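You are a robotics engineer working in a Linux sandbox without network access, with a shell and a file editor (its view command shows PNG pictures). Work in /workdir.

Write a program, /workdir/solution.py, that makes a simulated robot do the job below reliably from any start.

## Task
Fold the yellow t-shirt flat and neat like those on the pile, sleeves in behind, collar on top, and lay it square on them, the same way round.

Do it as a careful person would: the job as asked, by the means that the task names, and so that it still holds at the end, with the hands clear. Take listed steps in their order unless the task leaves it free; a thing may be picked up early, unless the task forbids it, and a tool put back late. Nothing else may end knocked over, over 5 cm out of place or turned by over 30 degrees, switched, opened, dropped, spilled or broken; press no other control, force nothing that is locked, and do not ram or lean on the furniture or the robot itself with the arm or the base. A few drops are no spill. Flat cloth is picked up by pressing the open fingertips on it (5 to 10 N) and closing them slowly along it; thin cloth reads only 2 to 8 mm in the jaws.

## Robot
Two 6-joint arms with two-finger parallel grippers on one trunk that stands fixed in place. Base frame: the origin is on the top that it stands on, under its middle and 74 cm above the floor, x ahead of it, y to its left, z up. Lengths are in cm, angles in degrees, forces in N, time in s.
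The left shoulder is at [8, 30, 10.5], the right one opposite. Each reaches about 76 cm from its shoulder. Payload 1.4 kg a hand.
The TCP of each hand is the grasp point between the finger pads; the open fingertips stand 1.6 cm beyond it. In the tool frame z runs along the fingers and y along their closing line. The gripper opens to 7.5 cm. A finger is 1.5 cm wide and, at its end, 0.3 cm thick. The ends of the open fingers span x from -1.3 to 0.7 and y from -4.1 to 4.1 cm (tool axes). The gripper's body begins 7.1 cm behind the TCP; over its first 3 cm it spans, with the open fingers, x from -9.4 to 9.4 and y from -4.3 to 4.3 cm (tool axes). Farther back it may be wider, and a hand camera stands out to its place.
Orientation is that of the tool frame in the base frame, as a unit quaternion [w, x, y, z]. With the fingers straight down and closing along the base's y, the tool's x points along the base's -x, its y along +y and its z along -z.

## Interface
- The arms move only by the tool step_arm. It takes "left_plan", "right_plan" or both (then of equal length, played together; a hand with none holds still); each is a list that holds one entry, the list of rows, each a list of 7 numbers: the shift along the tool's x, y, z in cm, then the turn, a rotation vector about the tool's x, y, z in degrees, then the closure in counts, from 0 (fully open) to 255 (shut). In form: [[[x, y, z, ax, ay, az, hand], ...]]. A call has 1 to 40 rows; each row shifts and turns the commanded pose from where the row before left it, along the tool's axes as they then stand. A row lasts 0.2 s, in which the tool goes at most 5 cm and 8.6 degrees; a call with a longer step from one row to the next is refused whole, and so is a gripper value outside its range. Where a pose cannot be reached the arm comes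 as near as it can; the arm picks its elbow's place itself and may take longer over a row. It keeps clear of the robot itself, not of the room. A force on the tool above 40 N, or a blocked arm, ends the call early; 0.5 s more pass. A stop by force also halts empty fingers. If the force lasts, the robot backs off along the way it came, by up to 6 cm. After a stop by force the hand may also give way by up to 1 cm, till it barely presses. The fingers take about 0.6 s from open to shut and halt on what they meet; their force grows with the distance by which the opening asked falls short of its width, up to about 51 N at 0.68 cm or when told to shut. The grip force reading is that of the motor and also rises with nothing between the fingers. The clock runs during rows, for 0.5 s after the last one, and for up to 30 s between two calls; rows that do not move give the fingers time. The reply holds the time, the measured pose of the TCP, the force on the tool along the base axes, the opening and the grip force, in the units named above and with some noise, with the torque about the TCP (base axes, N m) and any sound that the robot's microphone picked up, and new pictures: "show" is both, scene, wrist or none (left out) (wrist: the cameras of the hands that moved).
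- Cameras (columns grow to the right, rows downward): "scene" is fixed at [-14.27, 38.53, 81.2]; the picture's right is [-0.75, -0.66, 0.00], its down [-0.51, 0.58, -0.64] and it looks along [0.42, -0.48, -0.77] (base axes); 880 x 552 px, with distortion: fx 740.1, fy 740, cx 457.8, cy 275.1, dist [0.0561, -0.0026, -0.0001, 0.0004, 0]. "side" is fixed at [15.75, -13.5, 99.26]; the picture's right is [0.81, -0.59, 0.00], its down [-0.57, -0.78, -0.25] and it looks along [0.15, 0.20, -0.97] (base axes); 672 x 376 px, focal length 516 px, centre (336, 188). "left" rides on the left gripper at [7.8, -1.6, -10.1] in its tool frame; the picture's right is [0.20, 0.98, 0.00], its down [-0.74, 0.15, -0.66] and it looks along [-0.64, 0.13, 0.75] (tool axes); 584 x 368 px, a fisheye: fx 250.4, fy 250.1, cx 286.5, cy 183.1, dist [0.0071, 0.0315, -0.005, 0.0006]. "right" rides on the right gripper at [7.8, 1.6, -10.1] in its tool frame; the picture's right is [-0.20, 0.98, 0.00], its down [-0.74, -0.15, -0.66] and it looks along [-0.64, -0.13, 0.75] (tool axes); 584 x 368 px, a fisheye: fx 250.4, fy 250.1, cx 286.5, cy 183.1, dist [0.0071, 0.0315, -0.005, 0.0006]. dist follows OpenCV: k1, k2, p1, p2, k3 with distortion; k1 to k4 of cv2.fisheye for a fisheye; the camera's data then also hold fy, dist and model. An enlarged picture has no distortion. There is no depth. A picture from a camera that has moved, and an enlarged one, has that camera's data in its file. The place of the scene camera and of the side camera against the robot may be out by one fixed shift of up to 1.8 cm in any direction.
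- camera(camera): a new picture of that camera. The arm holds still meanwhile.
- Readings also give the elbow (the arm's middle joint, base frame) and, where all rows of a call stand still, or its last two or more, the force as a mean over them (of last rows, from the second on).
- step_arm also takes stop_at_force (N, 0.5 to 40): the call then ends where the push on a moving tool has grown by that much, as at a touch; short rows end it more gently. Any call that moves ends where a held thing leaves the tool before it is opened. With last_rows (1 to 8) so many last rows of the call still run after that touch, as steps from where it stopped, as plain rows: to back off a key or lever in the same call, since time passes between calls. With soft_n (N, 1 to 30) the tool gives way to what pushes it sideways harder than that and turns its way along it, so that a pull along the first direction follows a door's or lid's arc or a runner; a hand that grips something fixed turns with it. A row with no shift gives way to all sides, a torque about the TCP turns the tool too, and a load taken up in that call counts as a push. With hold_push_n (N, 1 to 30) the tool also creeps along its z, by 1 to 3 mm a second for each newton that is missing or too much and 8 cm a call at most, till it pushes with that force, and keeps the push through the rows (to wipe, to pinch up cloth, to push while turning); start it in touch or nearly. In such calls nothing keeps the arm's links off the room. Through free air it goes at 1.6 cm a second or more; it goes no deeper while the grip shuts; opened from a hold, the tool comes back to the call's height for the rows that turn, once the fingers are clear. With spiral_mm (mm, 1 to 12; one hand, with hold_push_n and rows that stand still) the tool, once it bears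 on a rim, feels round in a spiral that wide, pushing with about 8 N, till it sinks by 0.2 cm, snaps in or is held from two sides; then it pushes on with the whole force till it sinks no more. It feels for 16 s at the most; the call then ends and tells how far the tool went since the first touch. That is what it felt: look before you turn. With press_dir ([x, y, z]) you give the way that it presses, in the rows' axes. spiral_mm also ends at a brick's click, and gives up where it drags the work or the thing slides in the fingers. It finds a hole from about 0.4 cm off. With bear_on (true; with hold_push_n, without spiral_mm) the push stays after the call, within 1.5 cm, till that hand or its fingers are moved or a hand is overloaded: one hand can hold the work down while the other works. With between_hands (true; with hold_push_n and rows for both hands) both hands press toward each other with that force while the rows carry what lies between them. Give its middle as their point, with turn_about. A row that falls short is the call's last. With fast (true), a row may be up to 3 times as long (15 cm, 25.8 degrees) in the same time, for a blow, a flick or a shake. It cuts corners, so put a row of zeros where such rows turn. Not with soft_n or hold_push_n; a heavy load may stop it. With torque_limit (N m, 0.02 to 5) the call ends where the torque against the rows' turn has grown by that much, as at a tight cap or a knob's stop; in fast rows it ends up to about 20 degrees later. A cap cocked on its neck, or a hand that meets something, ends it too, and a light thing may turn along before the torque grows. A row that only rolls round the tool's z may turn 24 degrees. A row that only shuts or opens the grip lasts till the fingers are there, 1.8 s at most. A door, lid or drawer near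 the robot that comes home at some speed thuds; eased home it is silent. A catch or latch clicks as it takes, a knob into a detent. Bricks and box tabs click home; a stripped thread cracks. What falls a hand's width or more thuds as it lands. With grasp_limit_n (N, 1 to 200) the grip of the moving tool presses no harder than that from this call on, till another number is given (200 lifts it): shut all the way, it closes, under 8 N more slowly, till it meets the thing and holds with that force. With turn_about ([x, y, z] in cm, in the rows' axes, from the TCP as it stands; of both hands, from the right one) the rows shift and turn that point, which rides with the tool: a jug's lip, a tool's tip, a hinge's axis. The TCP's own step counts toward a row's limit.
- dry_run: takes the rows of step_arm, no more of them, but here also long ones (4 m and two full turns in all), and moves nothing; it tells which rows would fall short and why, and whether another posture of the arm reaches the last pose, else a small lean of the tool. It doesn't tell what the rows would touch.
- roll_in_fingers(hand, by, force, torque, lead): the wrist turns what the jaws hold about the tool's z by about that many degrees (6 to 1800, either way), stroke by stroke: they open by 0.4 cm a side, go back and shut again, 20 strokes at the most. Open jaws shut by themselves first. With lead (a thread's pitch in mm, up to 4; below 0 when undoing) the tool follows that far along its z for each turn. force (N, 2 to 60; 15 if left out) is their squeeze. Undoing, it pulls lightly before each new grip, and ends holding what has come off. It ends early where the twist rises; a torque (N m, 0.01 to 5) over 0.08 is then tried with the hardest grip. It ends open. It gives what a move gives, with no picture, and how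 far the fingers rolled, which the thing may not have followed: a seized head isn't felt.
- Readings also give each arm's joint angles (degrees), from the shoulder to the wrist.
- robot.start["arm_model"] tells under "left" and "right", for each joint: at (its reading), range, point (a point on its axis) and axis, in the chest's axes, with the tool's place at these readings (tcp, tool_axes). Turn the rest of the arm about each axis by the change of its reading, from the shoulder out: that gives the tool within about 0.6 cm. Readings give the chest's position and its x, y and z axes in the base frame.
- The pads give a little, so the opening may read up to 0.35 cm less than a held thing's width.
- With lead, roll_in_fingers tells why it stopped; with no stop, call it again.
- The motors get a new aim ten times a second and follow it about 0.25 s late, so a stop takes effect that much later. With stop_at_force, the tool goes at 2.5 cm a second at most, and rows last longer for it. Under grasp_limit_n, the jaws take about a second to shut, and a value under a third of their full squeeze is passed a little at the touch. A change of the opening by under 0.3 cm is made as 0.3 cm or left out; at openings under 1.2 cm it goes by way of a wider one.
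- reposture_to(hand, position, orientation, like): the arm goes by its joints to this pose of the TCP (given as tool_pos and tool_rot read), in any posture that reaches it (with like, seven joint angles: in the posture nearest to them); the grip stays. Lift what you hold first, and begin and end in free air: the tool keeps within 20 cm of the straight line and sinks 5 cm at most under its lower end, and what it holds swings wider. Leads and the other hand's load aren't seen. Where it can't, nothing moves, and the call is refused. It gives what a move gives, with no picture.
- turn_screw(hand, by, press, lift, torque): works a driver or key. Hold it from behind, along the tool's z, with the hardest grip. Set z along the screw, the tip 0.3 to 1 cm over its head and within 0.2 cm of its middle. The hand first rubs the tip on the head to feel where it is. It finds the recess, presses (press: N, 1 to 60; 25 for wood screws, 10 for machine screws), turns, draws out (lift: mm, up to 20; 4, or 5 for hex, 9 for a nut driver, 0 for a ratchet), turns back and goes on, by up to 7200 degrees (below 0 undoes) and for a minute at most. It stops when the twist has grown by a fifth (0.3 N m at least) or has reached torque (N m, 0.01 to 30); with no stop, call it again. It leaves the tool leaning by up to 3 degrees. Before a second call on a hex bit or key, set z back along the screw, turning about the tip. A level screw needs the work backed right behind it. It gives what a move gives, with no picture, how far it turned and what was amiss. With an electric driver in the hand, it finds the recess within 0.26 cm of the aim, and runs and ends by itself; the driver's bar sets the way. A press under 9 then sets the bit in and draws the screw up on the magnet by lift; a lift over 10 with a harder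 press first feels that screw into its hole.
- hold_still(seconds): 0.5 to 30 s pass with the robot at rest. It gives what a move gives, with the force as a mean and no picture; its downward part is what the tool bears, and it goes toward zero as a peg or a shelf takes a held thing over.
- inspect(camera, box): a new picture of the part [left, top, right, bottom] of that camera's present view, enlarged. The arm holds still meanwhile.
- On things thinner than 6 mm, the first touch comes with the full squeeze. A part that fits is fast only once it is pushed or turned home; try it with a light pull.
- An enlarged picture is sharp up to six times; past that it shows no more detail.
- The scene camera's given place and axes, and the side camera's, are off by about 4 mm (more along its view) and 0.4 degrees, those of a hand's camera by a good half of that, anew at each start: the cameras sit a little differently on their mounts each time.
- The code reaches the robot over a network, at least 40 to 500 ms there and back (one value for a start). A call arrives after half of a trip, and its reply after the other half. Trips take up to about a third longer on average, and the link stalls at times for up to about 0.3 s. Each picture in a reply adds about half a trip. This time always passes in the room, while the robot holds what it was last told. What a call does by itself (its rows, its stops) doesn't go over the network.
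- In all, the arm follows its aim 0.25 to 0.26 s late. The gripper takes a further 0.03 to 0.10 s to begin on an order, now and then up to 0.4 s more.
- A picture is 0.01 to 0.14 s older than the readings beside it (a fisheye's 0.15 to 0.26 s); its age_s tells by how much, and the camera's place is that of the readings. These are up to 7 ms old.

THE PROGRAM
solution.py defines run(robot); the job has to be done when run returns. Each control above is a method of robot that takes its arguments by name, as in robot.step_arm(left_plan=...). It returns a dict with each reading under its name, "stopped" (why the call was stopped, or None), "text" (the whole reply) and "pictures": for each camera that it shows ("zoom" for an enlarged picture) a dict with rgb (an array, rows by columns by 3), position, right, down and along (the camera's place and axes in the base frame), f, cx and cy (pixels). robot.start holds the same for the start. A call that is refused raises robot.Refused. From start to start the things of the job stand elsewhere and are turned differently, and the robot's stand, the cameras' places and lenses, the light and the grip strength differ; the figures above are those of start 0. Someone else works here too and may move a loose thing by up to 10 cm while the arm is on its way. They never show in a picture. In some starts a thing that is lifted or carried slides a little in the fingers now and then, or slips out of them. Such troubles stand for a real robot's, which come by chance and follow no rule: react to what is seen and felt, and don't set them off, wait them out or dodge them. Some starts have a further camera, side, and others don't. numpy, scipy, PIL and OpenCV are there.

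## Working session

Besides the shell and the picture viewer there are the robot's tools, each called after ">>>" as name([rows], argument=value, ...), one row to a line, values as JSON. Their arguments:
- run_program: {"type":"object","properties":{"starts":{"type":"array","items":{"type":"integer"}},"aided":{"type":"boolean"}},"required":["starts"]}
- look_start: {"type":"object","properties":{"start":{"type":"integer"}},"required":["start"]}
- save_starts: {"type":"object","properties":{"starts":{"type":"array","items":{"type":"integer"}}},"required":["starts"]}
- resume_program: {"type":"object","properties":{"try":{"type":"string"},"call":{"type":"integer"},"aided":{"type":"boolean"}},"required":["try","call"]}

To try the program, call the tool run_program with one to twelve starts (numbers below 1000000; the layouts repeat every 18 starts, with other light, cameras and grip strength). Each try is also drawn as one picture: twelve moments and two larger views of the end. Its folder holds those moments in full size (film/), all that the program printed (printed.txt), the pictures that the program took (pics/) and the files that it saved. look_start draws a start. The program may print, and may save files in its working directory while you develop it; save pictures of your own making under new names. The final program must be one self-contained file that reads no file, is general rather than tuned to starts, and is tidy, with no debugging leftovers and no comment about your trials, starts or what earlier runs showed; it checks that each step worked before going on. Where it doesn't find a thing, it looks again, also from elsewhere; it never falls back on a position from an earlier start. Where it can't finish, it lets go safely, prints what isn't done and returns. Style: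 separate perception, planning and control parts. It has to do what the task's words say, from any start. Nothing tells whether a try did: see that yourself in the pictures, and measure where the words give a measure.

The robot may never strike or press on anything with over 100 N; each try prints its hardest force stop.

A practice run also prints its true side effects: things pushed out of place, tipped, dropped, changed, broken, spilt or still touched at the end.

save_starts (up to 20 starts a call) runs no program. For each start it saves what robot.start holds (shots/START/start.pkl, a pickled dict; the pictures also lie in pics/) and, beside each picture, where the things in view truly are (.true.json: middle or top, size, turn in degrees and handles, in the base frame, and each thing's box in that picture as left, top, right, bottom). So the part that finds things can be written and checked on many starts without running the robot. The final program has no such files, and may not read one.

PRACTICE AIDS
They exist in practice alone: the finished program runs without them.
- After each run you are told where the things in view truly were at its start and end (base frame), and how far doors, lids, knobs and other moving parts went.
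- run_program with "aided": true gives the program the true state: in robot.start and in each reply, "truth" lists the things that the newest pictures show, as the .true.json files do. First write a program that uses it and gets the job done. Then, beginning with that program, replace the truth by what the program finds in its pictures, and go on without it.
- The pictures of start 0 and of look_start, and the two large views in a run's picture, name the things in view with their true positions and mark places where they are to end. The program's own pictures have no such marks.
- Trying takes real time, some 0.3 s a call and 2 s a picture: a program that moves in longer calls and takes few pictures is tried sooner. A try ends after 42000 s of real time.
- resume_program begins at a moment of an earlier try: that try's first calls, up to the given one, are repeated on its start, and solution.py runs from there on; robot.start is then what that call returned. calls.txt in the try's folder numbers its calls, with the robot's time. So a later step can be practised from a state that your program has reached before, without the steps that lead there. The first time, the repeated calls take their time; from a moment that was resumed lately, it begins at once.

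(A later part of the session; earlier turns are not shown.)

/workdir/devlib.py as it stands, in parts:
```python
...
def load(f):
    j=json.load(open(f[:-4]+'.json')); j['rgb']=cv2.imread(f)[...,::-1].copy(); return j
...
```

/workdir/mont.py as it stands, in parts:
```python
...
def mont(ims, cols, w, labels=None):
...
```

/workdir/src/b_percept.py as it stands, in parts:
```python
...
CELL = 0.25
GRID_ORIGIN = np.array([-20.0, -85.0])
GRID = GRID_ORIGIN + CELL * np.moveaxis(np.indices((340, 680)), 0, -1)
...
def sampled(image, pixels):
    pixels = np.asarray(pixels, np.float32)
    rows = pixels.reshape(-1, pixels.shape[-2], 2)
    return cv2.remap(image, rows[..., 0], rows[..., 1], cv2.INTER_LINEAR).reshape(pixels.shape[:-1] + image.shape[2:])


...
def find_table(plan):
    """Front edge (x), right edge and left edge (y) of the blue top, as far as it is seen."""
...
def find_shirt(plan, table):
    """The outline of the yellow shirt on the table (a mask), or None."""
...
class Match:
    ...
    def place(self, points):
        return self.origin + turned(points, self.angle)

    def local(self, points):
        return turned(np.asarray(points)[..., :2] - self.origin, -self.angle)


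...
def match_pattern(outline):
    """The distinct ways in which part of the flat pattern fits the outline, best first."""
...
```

```bash
cd /workdir && cat src/d_control.py src/dev.py build.py ed.py devlib.py steps.py
```

```text
# ======================================================================================
# Control
# ======================================================================================

ROW_SECONDS = 0.2


class Interrupted(Exception):
    """A motion ended early or a grip failed; the step has to be planned anew."""


class Arms:
    """Turns legs into rows for step_arm and keeps track of what was commanded."""

    def __init__(self, robot):
        self.robot, self.reading = robot, robot.start
        chest = np.array(robot.start["chest position"])
        self.chains = {hand: Chain(hand, robot.start["arm_model"][hand], chest) for hand in HANDS}
        self.sent, self.aim = {}, {}
        for hand in HANDS:
            self._adopt(hand, self.width(hand) if self.width(hand) > 2.5 else 0.0)

    def rot(self, hand):
        return matrix_of(self.reading[hand + "_tool_rot"])

    def tip(self, hand):
        return self.reading[hand + "_tool_pos"] + self.rot(hand) @ TIP_IN_TOOL

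    def width(self, hand):
        return self.reading[hand + "_width"]

    def holds(self, hand):
        return self.aim[hand].gap == 0 and 0.08 < self.width(hand) < 3.5

    def balls(self):
        return np.concatenate([np.c_[chain.balls(self.tip(hand), self.rot(hand)), chain.radii]
                               for hand, chain in self.chains.items()])

    def _adopt(self, hand, gap):
        """Takes the measured pose as the commanded one, as the robot does after a stop."""
        rot = self.rot(hand)
        lean = unit(rot[:2, 2]) * np.degrees(np.arccos(np.clip(-rot[2, 2], -1, 1)))
        bearing = self.chains[hand].bearing(self.tip(hand))
        yaw = bearing + wrapped(angle_of((leaning(lean).T @ rot @ FINGERS_DOWN)[:2, 0]) - bearing)
        self.sent[hand] = np.array(self.reading[hand + "_tool_pos"]), rot
        self.aim[hand] = Aim(self.tip(hand), yaw, tuple(lean), gap)

    def _between(self, hand, leg, shares):
        start, end = self.aim[hand].vector(), leg.aims.get(hand, self.aim[hand]).vector()
        aims = start + shares[:, None] * (end - start)
        if leg.swing:
            chain, ends = self.chains[hand], np.array([start[:2], end[:2]])
            radius = np.interp(shares, (0, 1), length(ends - chain.foot))
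            aims[:, :2] = chain.foot + radius[:, None] * heading(np.interp(shares, (0, 1), chain.bearing(ends)))
        return aims

    def _row(self, hand, aim, rot):
        pos, before = self.sent[hand]
        spin = Rotation.from_matrix(before.T @ rot).as_rotvec(degrees=True)
        spin *= min(1.0, 25.0 / max(length(spin), 1e-9))
        rot = before @ Rotation.from_rotvec(spin, degrees=True).as_matrix()
        self.sent[hand] = aim[:3] - rot @ TIP_IN_TOOL, rot
        shift = before.T @ (self.sent[hand][0] - pos)
        return [round(float(v), 4) for v in (*shift, *spin)] + [int(np.clip(round(255 * (1 - aim[6] / FULL_GAP)), 0, 255))]

    def _rows(self, leg, hands):
        probe = np.linspace(0, 1, 17)
        rows_needed = np.full(len(probe) - 1, leg.seconds / ROW_SECONDS / (len(probe) - 1))
        for hand in hands:
            aims = self._between(hand, leg, probe)
            rots = Rotation.from_matrix(orient(self.chains[hand], aims)[0])
            spin = np.degrees((rots[:-1].inv() * rots[1:]).magnitude()) / 20
            travel = length(np.diff(aims[:, :3], axis=0)) / (leg.speed * ROW_SECONDS)
            rows_needed = np.maximum(rows_needed, np.maximum(spin, travel))
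        total = np.r_[0, np.cumsum(rows_needed)]
        shares = np.interp(np.linspace(0, total[-1], int(np.ceil(total[-1] - 1e-6)) + 1)[1:], total, probe)
        rows = {}
        for hand in hands:
            aims = self._between(hand, leg, shares)
            rows[hand] = [self._row(hand, aim, rot) for aim, rot in zip(aims, orient(self.chains[hand], aims)[0])]
            self.aim[hand] = leg.aims.get(hand, self.aim[hand])
        return rows

    def move(self, *legs):
        hands = [hand for hand in HANDS if any(hand in leg.aims for leg in legs)]
        parts = [self._rows(leg, hands) for leg in legs]
        rows = {hand: [row for part in parts for row in part[hand]] for hand in hands}
        for first in range(0, len(rows[hands[0]]), 40):
            plans = {hand + "_plan": [rows[hand][first:first + 40]] for hand in hands}
            steps = np.array(list(plans.values()))
            fast = bool(length(steps[..., :3]).max() > 4.95 or length(steps[..., 3:6]).max() > 8.5)
            t0, s0 = time.time(), self.reading["time"]  # dev
            self.reading = self.robot.step_arm(fast=fast, **plans)
            log(f"t={self.reading['time']} rows {steps.shape[2]} sim {self.reading['time']-s0:.1f} real {time.time()-t0:.0f}", self.reading["stopped"] or "", *[l for l in self.reading["text"].split("\n") if not l.startswith(("left_", "right_", "chest", "time")) and "joints allow" not in l])  # dev
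            for h in hands: log("   ", h, "aim", self.aim[h].vector(), "err", self.tip(h) - self.aim[h].pos, "w", self.width(h), "F", self.reading[h + "_wrist_force"])  # dev
            log_truth(self.reading)  # dev
            if self.reading["stopped"] or "out of reach" in self.reading["text"]:
                for hand in hands:
                    self._adopt(hand, self.width(hand) if self.width(hand) > 2.5 else 0.0)
                raise Interrupted(self.reading["stopped"] or "a pose was out of reach")


class Eyes:
    """The fixed cameras, the steepest first."""

    def __init__(self, robot, arms):
        self.robot, self.arms = robot, arms
        views = {name: View(picture) for name, picture in robot.start["pictures"].items() if name not in HANDS}
        self.shifts = {name: camera_shift(views[name]) for name in sorted(views, key=lambda name: views[name].axes[2, 2])}

    def view(self, camera):
        reply = self.robot.camera(camera=camera)
        log_truth(reply)  # dev
        return View(reply["pictures"][camera], self.shifts.get(camera, 0.0))

    def plan(self, z=0.4):
        return PlanView([self.view(camera) for camera in self.shifts], self.arms.balls(), z)


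class Job:
    def __init__(self, robot):
        self.arms = Arms(robot)
        self.eyes = Eyes(robot, self.arms)
        self.rng = np.random.default_rng(0)
        self.released, self.misses = [], 0
        self.site = self.postures = None

    def rest(self, hands=HANDS):
        return Leg({hand: Aim(np.array([31.0, SIDE[hand] * 40.0, 14.0]), SIDE[hand] * -10.0, gap=4.5) for hand in hands}, 60, swing=True)

    def survey(self):
        self.arms.move(self.rest())
        plan = self.eyes.plan(0.0)
        teal = largest_patch(grown(Colours(plan.rgb).teal & plan.seen, -1.0))
        self.site = Site(find_table(plan), grown(teal, 2.0))
        self.postures = Postures(self.arms.chains, self.site)
        log("site", self.site.front, self.site.lane)  # dev

    def check_grip(self, hands):
        if not all(self.arms.holds(hand) for hand in hands):
            raise Interrupted("a hand holds no cloth")

    def pinch(self, aims, clear=6.0):
        """Presses the open fingertips on the cloth, closes them along it and lifts it a little."""
        def all_at(z, **changes):
            return {hand: aim.raised(z, **changes) for hand, aim in aims.items()}

        self.arms.move(Leg(all_at(clear), 60, swing=True), Leg(all_at(2.0), 25), Leg(all_at(-0.9), seconds=0.4),
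                       Leg(all_at(-1.0)), Leg(all_at(-1.2, gap=0.0), seconds=0.8), Leg(all_at(-0.8, gap=0.0), seconds=0.4),
                       Leg(all_at(3.0, gap=0.0), seconds=0.4))
        self.check_grip(aims)

    def let_go(self, hands):
        opened = {hand: self.arms.aim[hand].raised(0.3, gap=4.5) for hand in hands}
        self.released = [aim.pos[:2] for aim in opened.values()]
        return [Leg(opened, seconds=0.4), Leg({hand: aim.raised(1.0) for hand, aim in opened.items()}),
                Leg({hand: aim.to(off_the_foot(self.arms.chains[hand], aim.pos + 8 * UP, 19.0)) for hand, aim in opened.items()}, 25),
                self.rest(hands)]

    def drag_out(self, aims):
        """Lets the shirt hang from one hand and lays it down at full length."""
        self.pinch(aims, 12.0)
        (hand,) = aims
        side, chain = SIDE[hand], self.arms.chains[hand]

        def at(y, z):
            place = np.array([29.0, y, z])
            return {hand: Aim(place, chain.bearing(place))}

        start, end = np.clip([-side * 17, side * 23], self.site.lane[0] + 4, self.site.lane[1] - 4)
        self.arms.move(Leg(at(0.5 * aims[hand].pos[1], 35)), Leg(at(start, 57)), Leg(at(start, 50)), Leg(at(start, 57)),
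                       Leg(at(end - side * 8, 18), 35), Leg(at(end, 3), 35))
        self.check_grip(aims)
        self.arms.move(*self.let_go(aims))

    def abreast(self, x, z):
        """Both hands at this x and z, holding the stretched line across the table."""
        y = self.site.middle(self.span + 6)
        return self.postures.near({hand: Aim(np.array([x, y + SIDE[hand] * self.span / 2, z]), self.yaws[hand]) for hand in HANDS})

    def stretch(self, aims, x=33.0, z=41.0):
        """Takes the shirt in both hands, lifts it and moves them apart until it pulls."""
        self.pinch(aims)
        line = aims["left"].pos - aims["right"].pos
        self.yaws = {hand: aim.yaw + wrapped(90 - angle_of(line)) for hand, aim in aims.items()}
        self.span = length(line) - 3
        legs = [Leg(self.postures.near({hand: aim.to(aim.pos + 12 * UP - 1.5 * SIDE[hand] * unit(line), gap=0.0) for hand, aim in aims.items()})),
                Leg(self.abreast(x, z))]
        while True:
            self.span += 5
            self.arms.move(*legs, Leg(self.abreast(x, z)))
            self.check_grip(HANDS)
            reached, legs = self.arms.tip("left")[1] - self.arms.tip("right")[1], []
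            if self.span - reached > 3 or self.span > 54:
                break
        self.span = reached - 0.3 * (self.span - reached)

    def spread(self, aims):
        self.stretch(aims)
        far = self.site.far
        shake = [Leg(self.abreast(33, 33)), Leg(self.abreast(33, 42))] if start_number() % 4 < 2 else []
        self.arms.move(*shake, *shake, Leg(self.abreast(far + 1, 40), 35), Leg(self.abreast(far - 9, 20), 30),
                       Leg(self.abreast(20, 5), 30), Leg(self.abreast(15, 1.5), 25))
        self.check_grip(HANDS)
        self.arms.move(*self.let_go(HANDS))

    def fold_sides(self, aims, match):
        line = aims["left"].pos[:2] - aims["right"].pos[:2]
        flap = np.sign((aims["left"].pos[:2] - match.place(PATTERN.MIDDLE)) @ turned(line, -90))
        self.stretch(aims, 31.5 + flap * 5, 40)
        crease = 31.5 - flap * 9.5
        log("flap", flap, "crease", crease)  # dev

        def at(offset, z):
            return self.abreast(crease + flap * offset, z)

        self.arms.move(Leg(at(19, 38), 25), Leg(at(2, 22), 22), Leg(at(-5, 13.5), 15))
        self.check_grip(HANDS)
        keep(self.eyes.plan(), text="phase1")  # dev
        self.arms.move(Leg(at(0, 16.5), 15), Leg(at(8, 11), 15), Leg(at(14, 5), 15), Leg(at(18.5, 1.8), 12))
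        keep(self.eyes.plan(), text="phase2")  # dev
        self.arms.move(*self.let_go(HANDS))

    def put_down(self):
        """After a mishap: lays whatever is held in the middle of the table and clears the hands."""
        for _ in range(3):
            try:
                held = [hand for hand in HANDS if self.arms.holds(hand) and self.arms.tip(hand)[2] > 7]
                idle = [hand for hand in HANDS if hand not in held]
                legs = self.let_go(idle) if idle else []
                if held:
                    aims = {hand: Aim(np.array([27.0, SIDE[hand] * 16.0, 4.0]), SIDE[hand] * -20.0) for hand in held}
                    self.arms.move(*legs, Leg(aims, 30))
                    legs = self.let_go(held)
                self.arms.move(*legs)
                return bool(held)
            except Interrupted:
                continue

    def work(self):
        self.survey()
        for step in range(12):
            plan = self.eyes.plan()
            outline = find_shirt(plan, self.site.table)
            if outline is None:
                return
            matches = match_pattern(outline)
            match, depth = matches[0], min(2.7 + self.misses, 5.5)
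            known = match.score > 28 and match.score > max([m.score for m in matches[1:]], default=0) + 2.5
            face_up = area_of(outline.printed) > 8
            kind, aims = "fold", None
            grasps = known and fold_line_grasps(outline, match, self.site, depth)
            aims = grasps and self.postures.share(grasps)
            if not aims:
                kind, grasps = "side", known and side_grasps(outline, match, self.site, depth)
                aims = grasps and self.postures.share(grasps)
            if not aims:
                kind, grasps = "corner", corner_grasps(outline, self.site, self.released, depth, self.rng)
                aims = self.postures.share(grasps) or self.postures.share(grasps[:1])
            keep(plan, outline, match, grasps, f"{kind} {[round(float(m.score)) for m in matches[:3]]} A{area_of(outline.mask):.0f} P{area_of(outline.printed):.0f} t{self.arms.reading['time']:.0f}")  # dev
            if self.arms.reading["time"] > 135 and not (kind == "fold" and face_up): return  # dev
            released = self.released
            try:
                if kind == "fold" and face_up:
                    self.fold_sides(aims, match)
                    keep(self.eyes.plan(), text="folded")  # dev
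                    return
                elif len(aims) == 2:
                    self.spread(aims)
                else:
                    self.drag_out(aims)
                self.misses = 0
            except Interrupted as trouble:
                log("TROUBLE", trouble)  # dev
                self.misses += 1
                if not self.put_down():
                    self.released = released


def run(robot):
    cv2.setNumThreads(1)
    Job(robot).work()

import time, os
_log = None
def log(*a):
    global _log
    _log = _log or open("log.txt", "w")
    np.set_printoptions(precision=1, suppress=True, linewidth=200)
    print(*a, file=_log, flush=True)
TRUTH = {}
def log_truth(r):
    t = [t for t in r.get("truth", []) if t["name"].startswith("yellow")]
    if t and t[0].get("own_corners") != TRUTH.get("own_corners"):
        TRUTH.update(t[0])
        log("      truth", t[0].get("own_corners"), "neck", t[0].get("neck"), "open", t[0].get("lies_open"), "top", t[0].get("top_z"))
def sketch(plan, outline=None, match=None, grasps=(), text="", box=(2, 54, -36, 36), k=2, truth=None):
    i0, i1 = [int((v - GRID_ORIGIN[0]) / CELL) for v in box[:2]]; j0, j1 = [int((v - GRID_ORIGIN[1]) / CELL) for v in box[2:]]
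    im = cv2.resize(plan.rgb[i0:i1 + 1, j0:j1 + 1][::-1, ::-1, ::-1].copy(), None, fx=k, fy=k, interpolation=cv2.INTER_CUBIC)
    px = lambda p: (int(round((box[3] - p[1]) / CELL * k + k / 2)), int(round((box[1] - p[0]) / CELL * k + k / 2)))
    if outline is not None:
        for p, s in zip(outline.rim[::2], outline.sure[::2]): cv2.circle(im, px(p), 0, (255, 255, 255) if s else (0, 0, 255), -1)
    if match is not None:
        for p, f in zip(match.place(PATTERN.points), match.fit): cv2.circle(im, px(p), 2 if f > .5 else 1, (0, 255, 0) if f > .5 else (255, 0, 255), -1)
    for g in grasps:
        d = heading(g.closing) * g.gap / 2
        cv2.line(im, px(g.point - d), px(g.point + d), (0, 0, 255), 2)
    truth = truth or TRUTH
    if truth.get("own_corners"):
        for n, p in zip("hhssn", truth["own_corners"] + [truth["neck"]]): cv2.putText(im, n, (px(p)[0] - 4, px(p)[1] + 4), 0, .5, (0, 0, 0), 1)
    cv2.putText(im, text, (4, im.shape[0] - 8), 0, .55, (0, 0, 0), 3); cv2.putText(im, text, (4, im.shape[0] - 8), 0, .55, (255, 255, 255), 1)
    return im
_n = [0]
def keep(plan, outline=None, match=None, grasps=(), text="", **k):
    _n[0] += 1
    cv2.imwrite(f"s{_n[0]:02d}.jpg", sketch(plan, outline, match, grasps, text, **k))
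    np.savez_compressed(f"s{_n[0]:02d}.npz", rgb=plan.rgb, seen=plan.seen, truth=np.array(TRUTH["own_corners"] + [TRUTH["neck"]] if TRUTH.get("own_corners") else []))
    log(f"== s{_n[0]:02d}", text, [(g.point, round(float(g.closing)), g.gap) for g in grasps])
def start_number():
    try: return int(os.getcwd().split("start")[-1].split("_")[0])
    except ValueError: return 0
import glob,sys
src=''.join(open(f).read()+'\n' for f in sorted(glob.glob('/workdir/src/[a-d]_*.py')))
if 'final' in sys.argv:
    src=''.join(l for l in src.splitlines(True) if not l.rstrip().endswith('# dev')).rstrip()+'\n'
else:
    src+=open('/workdir/src/dev.py').read()
    for a in sys.argv[1:]: src+=open(a).read()
open('/workdir/solution.py','w').write(src)
def ed(f,*pairs):
    f='/workdir/src/'+{'a':'a_model.py','b':'b_percept.py','c':'c_plan.py','d':'d_control.py'}.get(f,f); s=open(f).read()
    for a,b in zip(pairs[::2],pairs[1::2]):
        assert s.count(a)==1,(s.count(a),a); s=s.replace(a,b)
    open(f,'w').write(s)
import json,cv2,pickle,glob,sys,os,time,numpy as np
for _f in sorted(glob.glob('/workdir/src/[a-d]_*.py')): exec(compile(open(_f).read(),_f,'exec'))
if os.path.exists('/workdir/src/dev.py'): exec(open('/workdir/src/dev.py').read())
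from mont import mont
np.set_printoptions(precision=1,suppress=True,linewidth=200)
def load(f):
    j=json.load(open(f[:-4]+'.json')); j['rgb']=cv2.imread(f)[...,::-1].copy(); return j
def shot(s): return pickle.load(open(f'/workdir/shots/{s}/start.pkl','rb'))
"""steps.py RUN starts|all first last cols width : montage of the sNN.jpg sketches"""
import sys,glob,cv2,numpy as np
from mont import mont
run,starts,a,b,cols,w=sys.argv[1],sys.argv[2],*map(int,sys.argv[3:7])
ds=sorted(glob.glob(f'runs/{run}_start*'),key=lambda d:int(d.split('start')[1].split('_')[0])) if starts=='all' else [f'runs/{run}_start{s}' for s in starts.split(',')]
ims=[];L=[]
for d in ds:
    fs=sorted(glob.glob(d+'/s??.jpg')); fs=fs[a:b or None]
    for k in range(b-a):
        ims.append(cv2.imread(fs[k]) if k<len(fs) else np.zeros((418,578,3),np.uint8)); L.append(d.split('start')[1]+' '+(fs[k][-7:-4] if k<len(fs) else ''))
cv2.imwrite('tmp/a.jpg',mont(ims,cols,w,L),[1,90])
```

```bash
cd /workdir && cat fake.py mont.py && ls runs/ runs/008_start11 && cat runs/008_start11/calls.txt | cut -c1-200 && python steps.py 008 11 0 9 3 560
```

```text
"""Kinematic stand-in: fake.py START scenario,scenario,...  (one scenario per release)"""
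import pickle,sys,os,numpy as np, importlib.util, cv2
from scipy.spatial.transform import Rotation as Rot
class Done(BaseException): pass
class Fake:
    class Refused(Exception): pass
    def __init__(s,i,m,scen):
        s.start=pickle.load(open(f'/workdir/shots/{i}/start.pkl','rb')); s.s=dict(s.start); s.m=m; s.scen=scen; s.k=0; s.shut=False; s.i=i
        s.ch={h:m.Chain(h,s.start['arm_model'][h],np.array(s.start['chest position'])) for h in m.HANDS}
    def step_arm(s,**k):
        m=s.m; B={}
        n=max(len(k[h+'_plan'][0]) for h in m.HANDS if h+'_plan' in k)
        for h in m.HANDS:
            rows=k[h+'_plan'][0] if h+'_plan' in k else [[0]*7]*n; assert len(rows)==n<=40
            q=s.s[h+'_tool_rot'];R=Rot.from_quat(list(q[1:])+[q[0]]);p=np.array(s.s[h+'_tool_pos']); P=[];Rs=[]
            f=3 if k.get('fast') else 1
            for r in rows:
                assert np.linalg.norm(r[:3])<=5*f and np.linalg.norm(r[3:6])<=8.6*f,r
                p=p+R.apply(r[:3]);R=R*Rot.from_rotvec(r[3:6],degrees=True); P.append(p+R.apply(m.TIP_IN_TOOL)); Rs.append(R.as_matrix())
            P,Rs=np.array(P),np.array(Rs); c=s.ch[h]; B[h]=c.balls(P,Rs); sl=c.slack(P,Rs); cl=c.clearance(B[h])
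            if sl.min()<0: print('t',s.s['time'],h,'REACH',P[sl.argmin()].round(),sl.min().round())
            if np.nanmin(cl)<1: print('t',s.s['time'],h,'STAND',P[np.nanargmin(cl)].round(),np.nanmin(cl).round(1))
            if np.nanmax(B[h][...,0]+c.radii)>56: print('t',s.s['time'],h,'WALL',np.nanmax(B[h][...,0]+c.radii).round(1))
            if h+'_plan' in k:
                q=R.as_quat(); s.s[h+'_tool_rot']=[q[3],*q[:3]]; s.s[h+'_tool_pos']=list(p); s.s[h+'_width']=max(.4,7.5*(1-r[6]/255))
        d=(np.linalg.norm(B['left'][:,:,None]-B['right'][:,None],axis=-1)-c.radii-c.radii[:,None]).min((1,2))
        if np.nanmin(d)<1: print('t',s.s['time'],'ARMS row',np.nanargmin(d),np.nanmin(d).round(1))
        shut=min(s.s['left_width'],s.s['right_width'])<1
        if s.shut and not shut: s.k+=1
        s.shut=shut
        s.s['time']=round(s.s['time']+.2*n+.6,1)
        return dict(s.s)
    def hold_still(s,seconds): return dict(s.s)
    def camera(s,camera):
        m=s.m
        if s.k>=len(s.scen): raise Done
        sc=s.scen[s.k]; pic=dict(s.s['pictures'][camera])
        if sc!='heap' and camera not in m.HANDS:
            im=pic['rgb'].copy(); v=m.View(pic); rng=np.random.default_rng(s.i*100+s.k)
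            poly=lambda P,c: cv2.fillPoly(im,[np.rint(v.project(m.at_height(P,0))*16).astype(np.int32)],c,shift=4)
            poly([[10,-33],[44,-33],[44,30],[10,30],[10,19],[6.5,19],[6.5,-19],[10,-19]],(80,120,170))
            if sc.endswith('.npz'):
                z=np.load(sc); H,W=im.shape[:2]; P=v.on_plane(np.moveaxis(np.indices((H,W))[::-1],0,-1).astype(float),0.4); im=m.on_grid(z['rgb'],P)
            else:
                a=rng.choice([90,-90])+rng.uniform(-1,1)*(25 if sc in('up','down') else 4); c=np.array([28,0])+rng.uniform(-2,2,2)
                T=lambda P: c+m.turned(np.array(P)-m.PATTERN.MIDDLE,a); P=m.PATTERN.points.copy()
                if sc in('strip','pack'): P[:,1]=np.clip(P[:,1],-9.5,9.5)
                if sc=='pack': P[:,0]=np.minimum(P[:,0],23)
                poly(T(P),(210,170,40))
                if sc!='down': poly(T([[12,0],[20,4],[20,-4]]),(220,220,220))
            pic['rgb']=im
        return dict(s.s,pictures={camera:pic})
    def inspect(s,camera,box): return dict(s.s,pictures={'zoom':s.camera(camera)['pictures'][camera]})
if __name__=='__main__':
    sp=importlib.util.spec_from_file_location('solution','/workdir/solution.py'); m=importlib.util.module_from_spec(sp); sys.modules['solution']=m; sp.loader.exec_module(m)
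    d=f'/workdir/tmp/fake_start{sys.argv[1]}'; os.makedirs(d,exist_ok=True); os.chdir(d)
    try: m.run(Fake(int(sys.argv[1]),m,sys.argv[2].split(',')))
    except Done: print('scenarios used up')
import cv2, numpy as np, sys
def mont(ims, cols, w, labels=None):
    out=[]
    h=None
    for i,im in enumerate(ims):
        if h is None: h=int(im.shape[0]*w/im.shape[1])
        s=min(w/im.shape[1],h/im.shape[0])
        r=cv2.resize(im,(int(im.shape[1]*s),int(im.shape[0]*s)),interpolation=cv2.INTER_AREA)
        c=np.zeros((h,w,3),np.uint8); c[:r.shape[0],:r.shape[1]]=r if r.ndim==3 else r[...,None]
        if labels: cv2.putText(c,str(labels[i]),(4,16),0,0.5,(0,0,0),3); cv2.putText(c,str(labels[i]),(4,16),0,0.5,(255,255,255),1)
        out.append(c)
    while len(out)%cols: out.append(np.zeros_like(out[0]))
    return np.vstack([np.hstack(out[i:i+cols]) for i in range(0,len(out),cols)])
if __name__=='__main__':
    o,cols,w=sys.argv[1],int(sys.argv[2]),int(sys.argv[3])
    import os; fs=[f for f in sys.argv[4:] if os.path.exists(f)]
    cv2.imwrite(o,mont([cv2.imread(f) for f in fs],cols,w,['/'.join(f.split('/')[-3:]) for f in fs]))
runs/:
003_start1
005_start1000
005_start14
005_start15
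005_start2
005_start20
005_start21
005_start3
005_start5
005_start5003
005_start6
005_start77777
005_start8
006_start1000
006_start14
006_start15
006_start2
006_start20
006_start21
006_start3
006_start5
006_start5003
006_start6
006_start77777
006_start8
007_start0
007_start1
007_start2
007_start3
007_start4
007_start5
007_start6
007_start7
008_start0
008_start1
008_start10
008_start11
008_start15
008_start2
008_start3
008_start4
008_start5
008_start6
008_start8
008_start9

runs/008_start11:
calls.txt
film
film.png
log.txt
pics
printed.txt
s01.jpg
s01.npz
s02.jpg
s02.npz
s03.jpg
s03.npz
s04.jpg
s04.npz
s05.jpg
s05.npz
s06.jpg
s06.npz
s07.jpg
s07.npz
s08.jpg
s08.npz
s09.jpg
s09.npz
solution.py
1 1.4 s step_arm
2 1.8 s camera
3 2.4 s camera
4 3.1 s camera
5 3.8 s camera
6 10.1 s step_arm
7 15.8 s step_arm
8 18.1 s step_arm
9 18.6 s camera
10 19.2 s camera
11 29.5 s step_arm
12 34.8 s step_arm
13 37.1 s step_arm
14 37.6 s camera
15 38.2 s camera
16 48.4 s step_arm
17 51.1 s step_arm
18 52.3 s step_arm
19 53.8 s step_arm
20 55.0 s step_arm
21 58.4 s step_arm
22 60.9 s step_arm
23 61.4 s camera
24 62.0 s camera
25 72.3 s step_arm
26 75.0 s step_arm
27 76.4 s step_arm
28 77.7 s step_arm
29 81.3 s step_arm
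30 83.6 s step_arm
31 84.1 s camera
32 84.7 s camera
33 89.6 s step_arm
34 92.0 s step_arm
35 93.2 s step_arm
36 96.6 s step_arm
37 99.0 s step_arm
38 99.5 s camera
39 100.0 s camera
40 110.2 s step_arm
41 112.8 s step_arm
42 113.9 s step_arm
43 115.0 s step_arm
44 118.4 s step_arm
45 118.8 s camera
46 119.4 s camera
47 123.1 s step_arm
48 123.5 s camera
49 124.1 s camera
50 127.1 s step_arm
51 127.5 s camera
52 128.2 s camera
```

View /workdir/tmp/a.jpg

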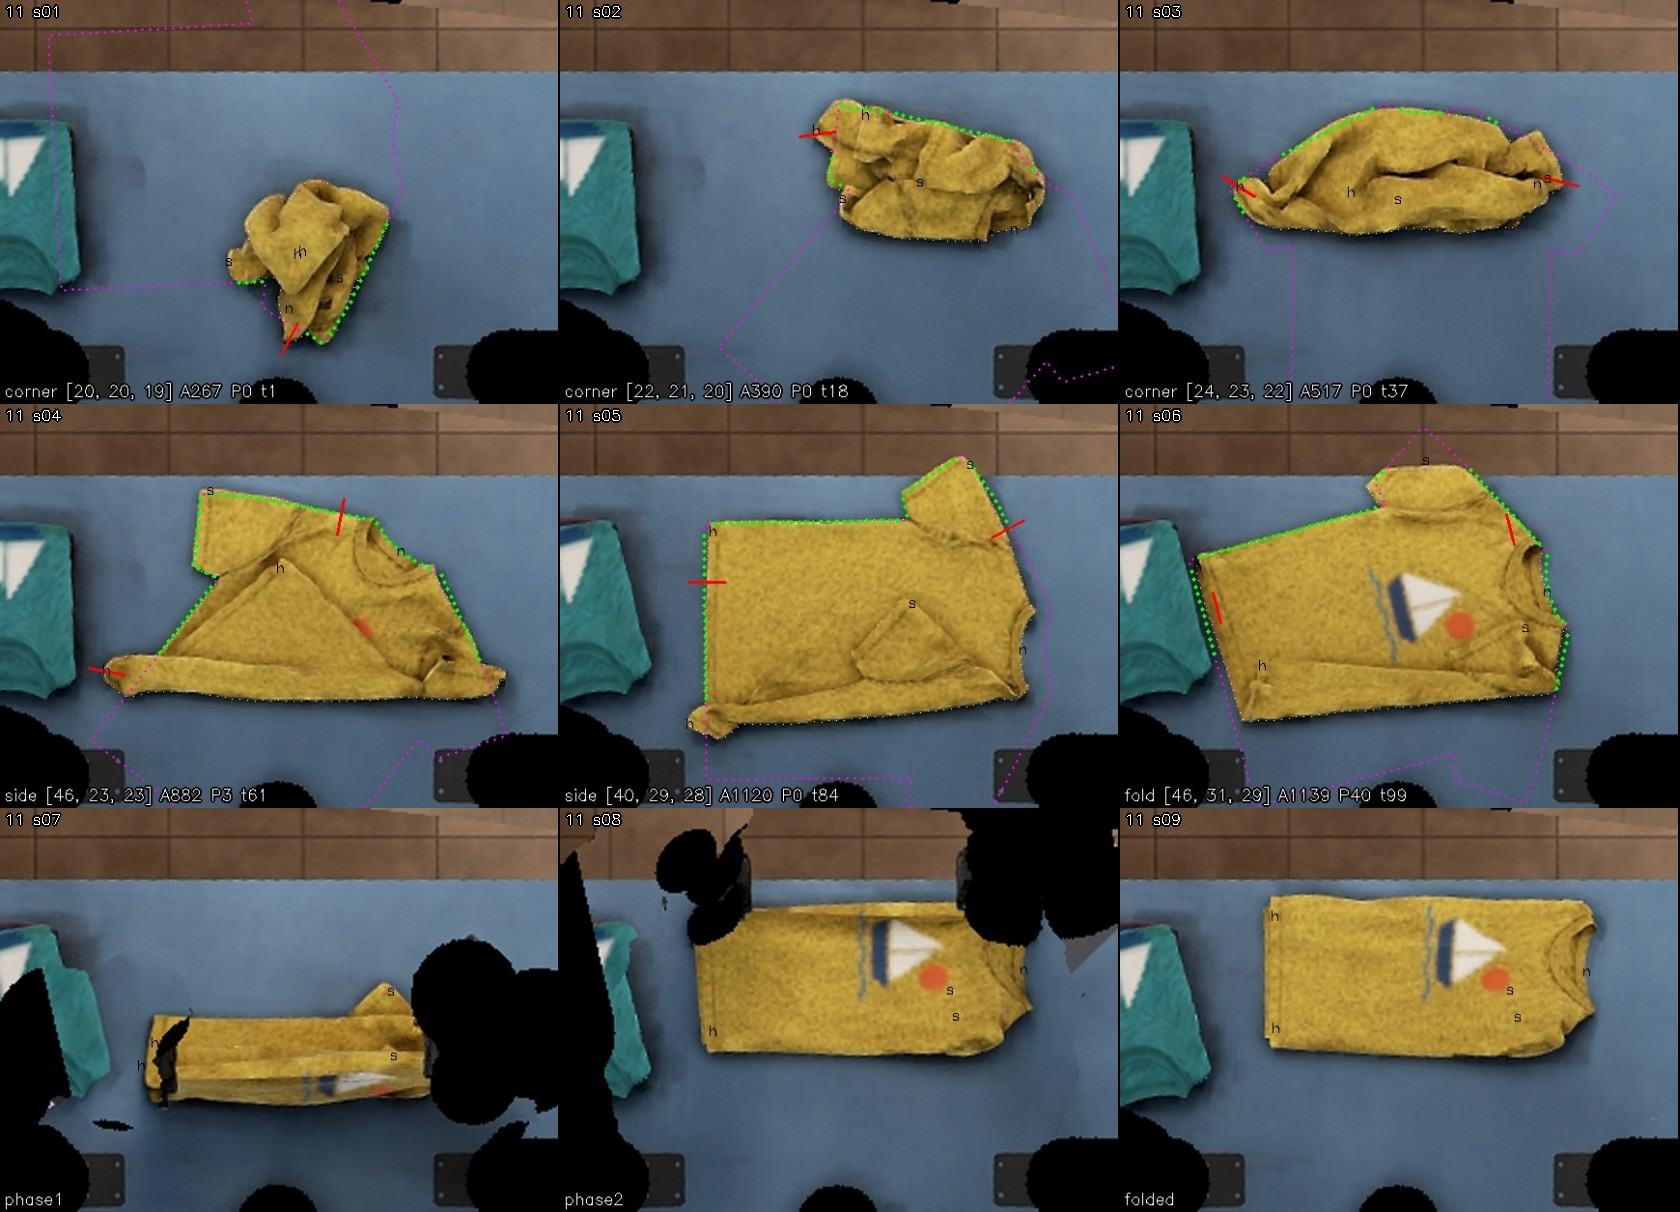

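View /workdir/start0/pics/000_scene.png

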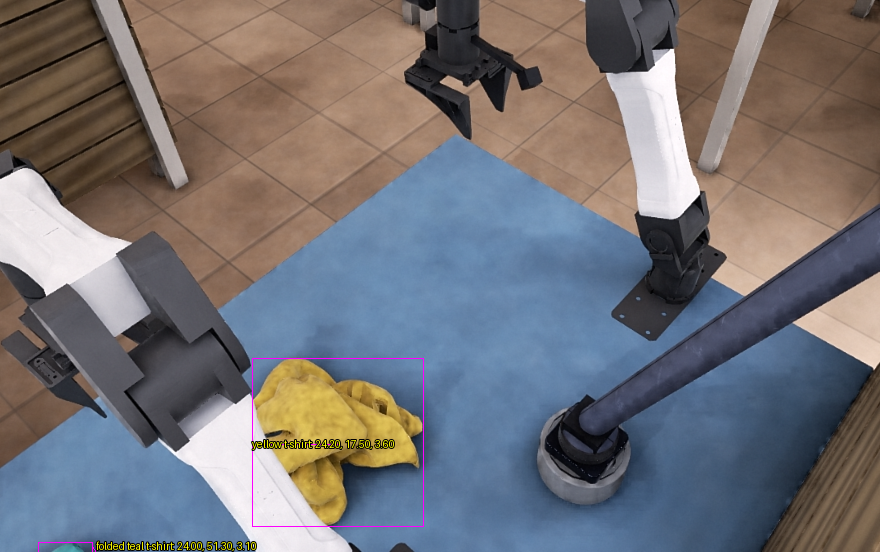

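```bash
cd /workdir && cat > tmp/flat.py <<'E'
exec(open('devlib.py').read())
L=[(4,9),(6,6),(6,7),(6,9),(3,6),(3,7),(3,9),(9,5),(10,8),(0,5),(0,7),(2,8)]
ims=[];lab=[]
for s,k in L:
    f=f'runs/008_start{s}/s{k:02d}.jpg'
    if os.path.exists(f): ims.append(cv2.imread(f)); lab.append(f'{s} s{k}')
cv2.imwrite('tmp/a.jpg',mont(ims,3,578,lab),[1,92])
E
python tmp/flat.py
```

```text
(no output)
```

View /workdir/tmp/a.jpg

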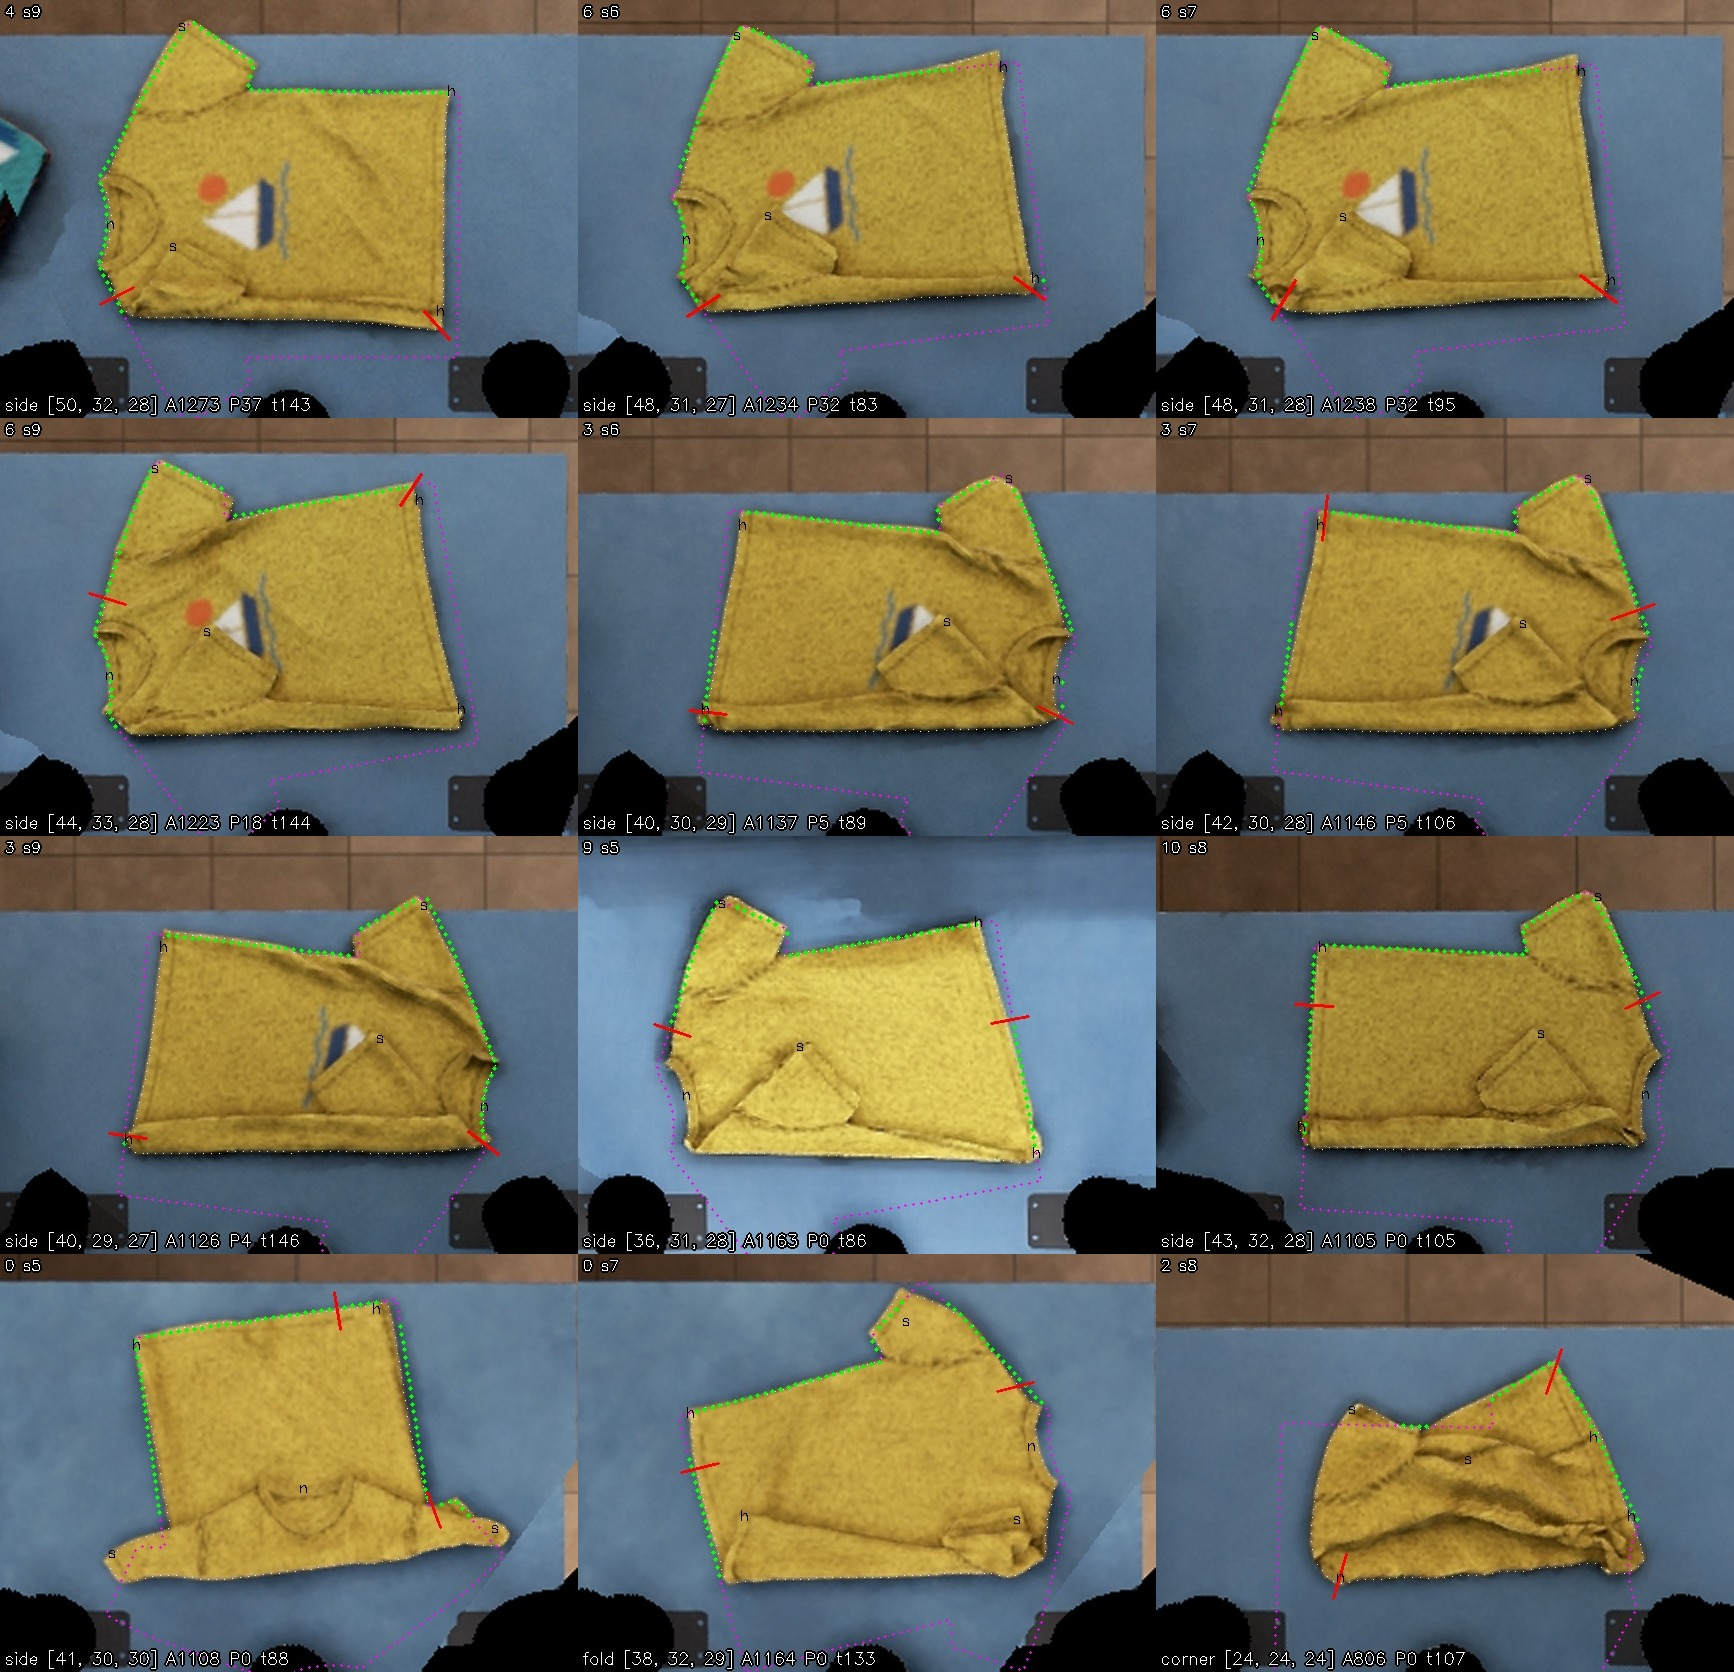

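```bash
cd /workdir && cat > tmp/fit.py <<'E'
exec(open('devlib.py').read())
S=[(4,9),(6,6),(6,9),(9,5),(10,8),(0,7),(11,5),(11,6),(0,5),(3,6)]
class P: pass
def plan_of(f):
    z=np.load(f); p=P(); p.rgb=z['rgb']; p.seen=z['seen']; return p,z['truth']
tab=(GRID[...,0]<50)&(abs(GRID[...,1])<33)
ims=[]
for s,k in S:
    p,t=plan_of(f'runs/008_start{s}/s{k:02d}.npz'); fr=find_table(p)[0]
    o=find_shirt(p,tab&(GRID[...,0]<fr)); m=match_pattern(o)[0]
    G=np.moveaxis(np.indices((500,560)),0,-1)/10+[-3,-28]
    W=m.place(G); im=sampled(p.rgb,((W-GRID_ORIGIN)/CELL)[...,::-1])[...,::-1].copy()
    for v in range(0,50,5): cv2.line(im,(0,(v+3)*10),(560,(v+3)*10),(255,255,255) if v%10==0 else (150,150,150),1)
    for v in range(-25,26,5): cv2.line(im,((v+28)*10,0),((v+28)*10,500),(255,255,255) if v%10==0 else (150,150,150),1)
    ims.append(im); print(s,k,m.local(t).round(1).tolist())
cv2.imwrite('tmp/a.jpg',mont(ims[:9],3,560),[1,92])
E
python tmp/fit.py
```

```text
4 9 [[42.7, -10.7], [43.8, 16.7], [10.2, 24.6], [9.3, -2.9], [1.4, -0.3]]
6 6 [[43.6, -10.9], [43.0, 15.7], [10.6, 24.1], [11.5, 1.3], [0.9, -0.5]]
6 9 [[43.5, -12.1], [42.8, 14.7], [11.0, 24.3], [13.8, 3.1], [0.9, -0.3]]
9 5 [[42.8, 16.7], [44.9, -13.0], [18.2, 5.3], [11.7, 24.6], [3.0, 1.7]]
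10 8 [[45.5, 6.4], [44.2, -16.2], [10.1, -24.5], [16.2, -7.0], [2.8, -0.1]]
0 7 [[40.3, -2.4], [43.6, -16.5], [14.4, -20.8], [7.4, 6.6], [3.3, -1.7]]
11 5 [[47.2, 9.4], [43.9, -15.4], [10.4, -23.8], [18.1, -5.9], [4.0, 0.2]]
11 6 [[44.2, -15.4], [39.6, -0.9], [5.3, 3.4], [12.0, -20.9], [1.4, -0.4]]
0 5 [[44.0, 16.7], [44.1, -13.7], [14.9, -24.4], [18.7, 23.4], [23.4, -1.4]]
3 6 [[43.2, -14.7], [45.1, 8.7], [16.4, -5.9], [10.8, -24.5], [2.0, -0.3]]
```

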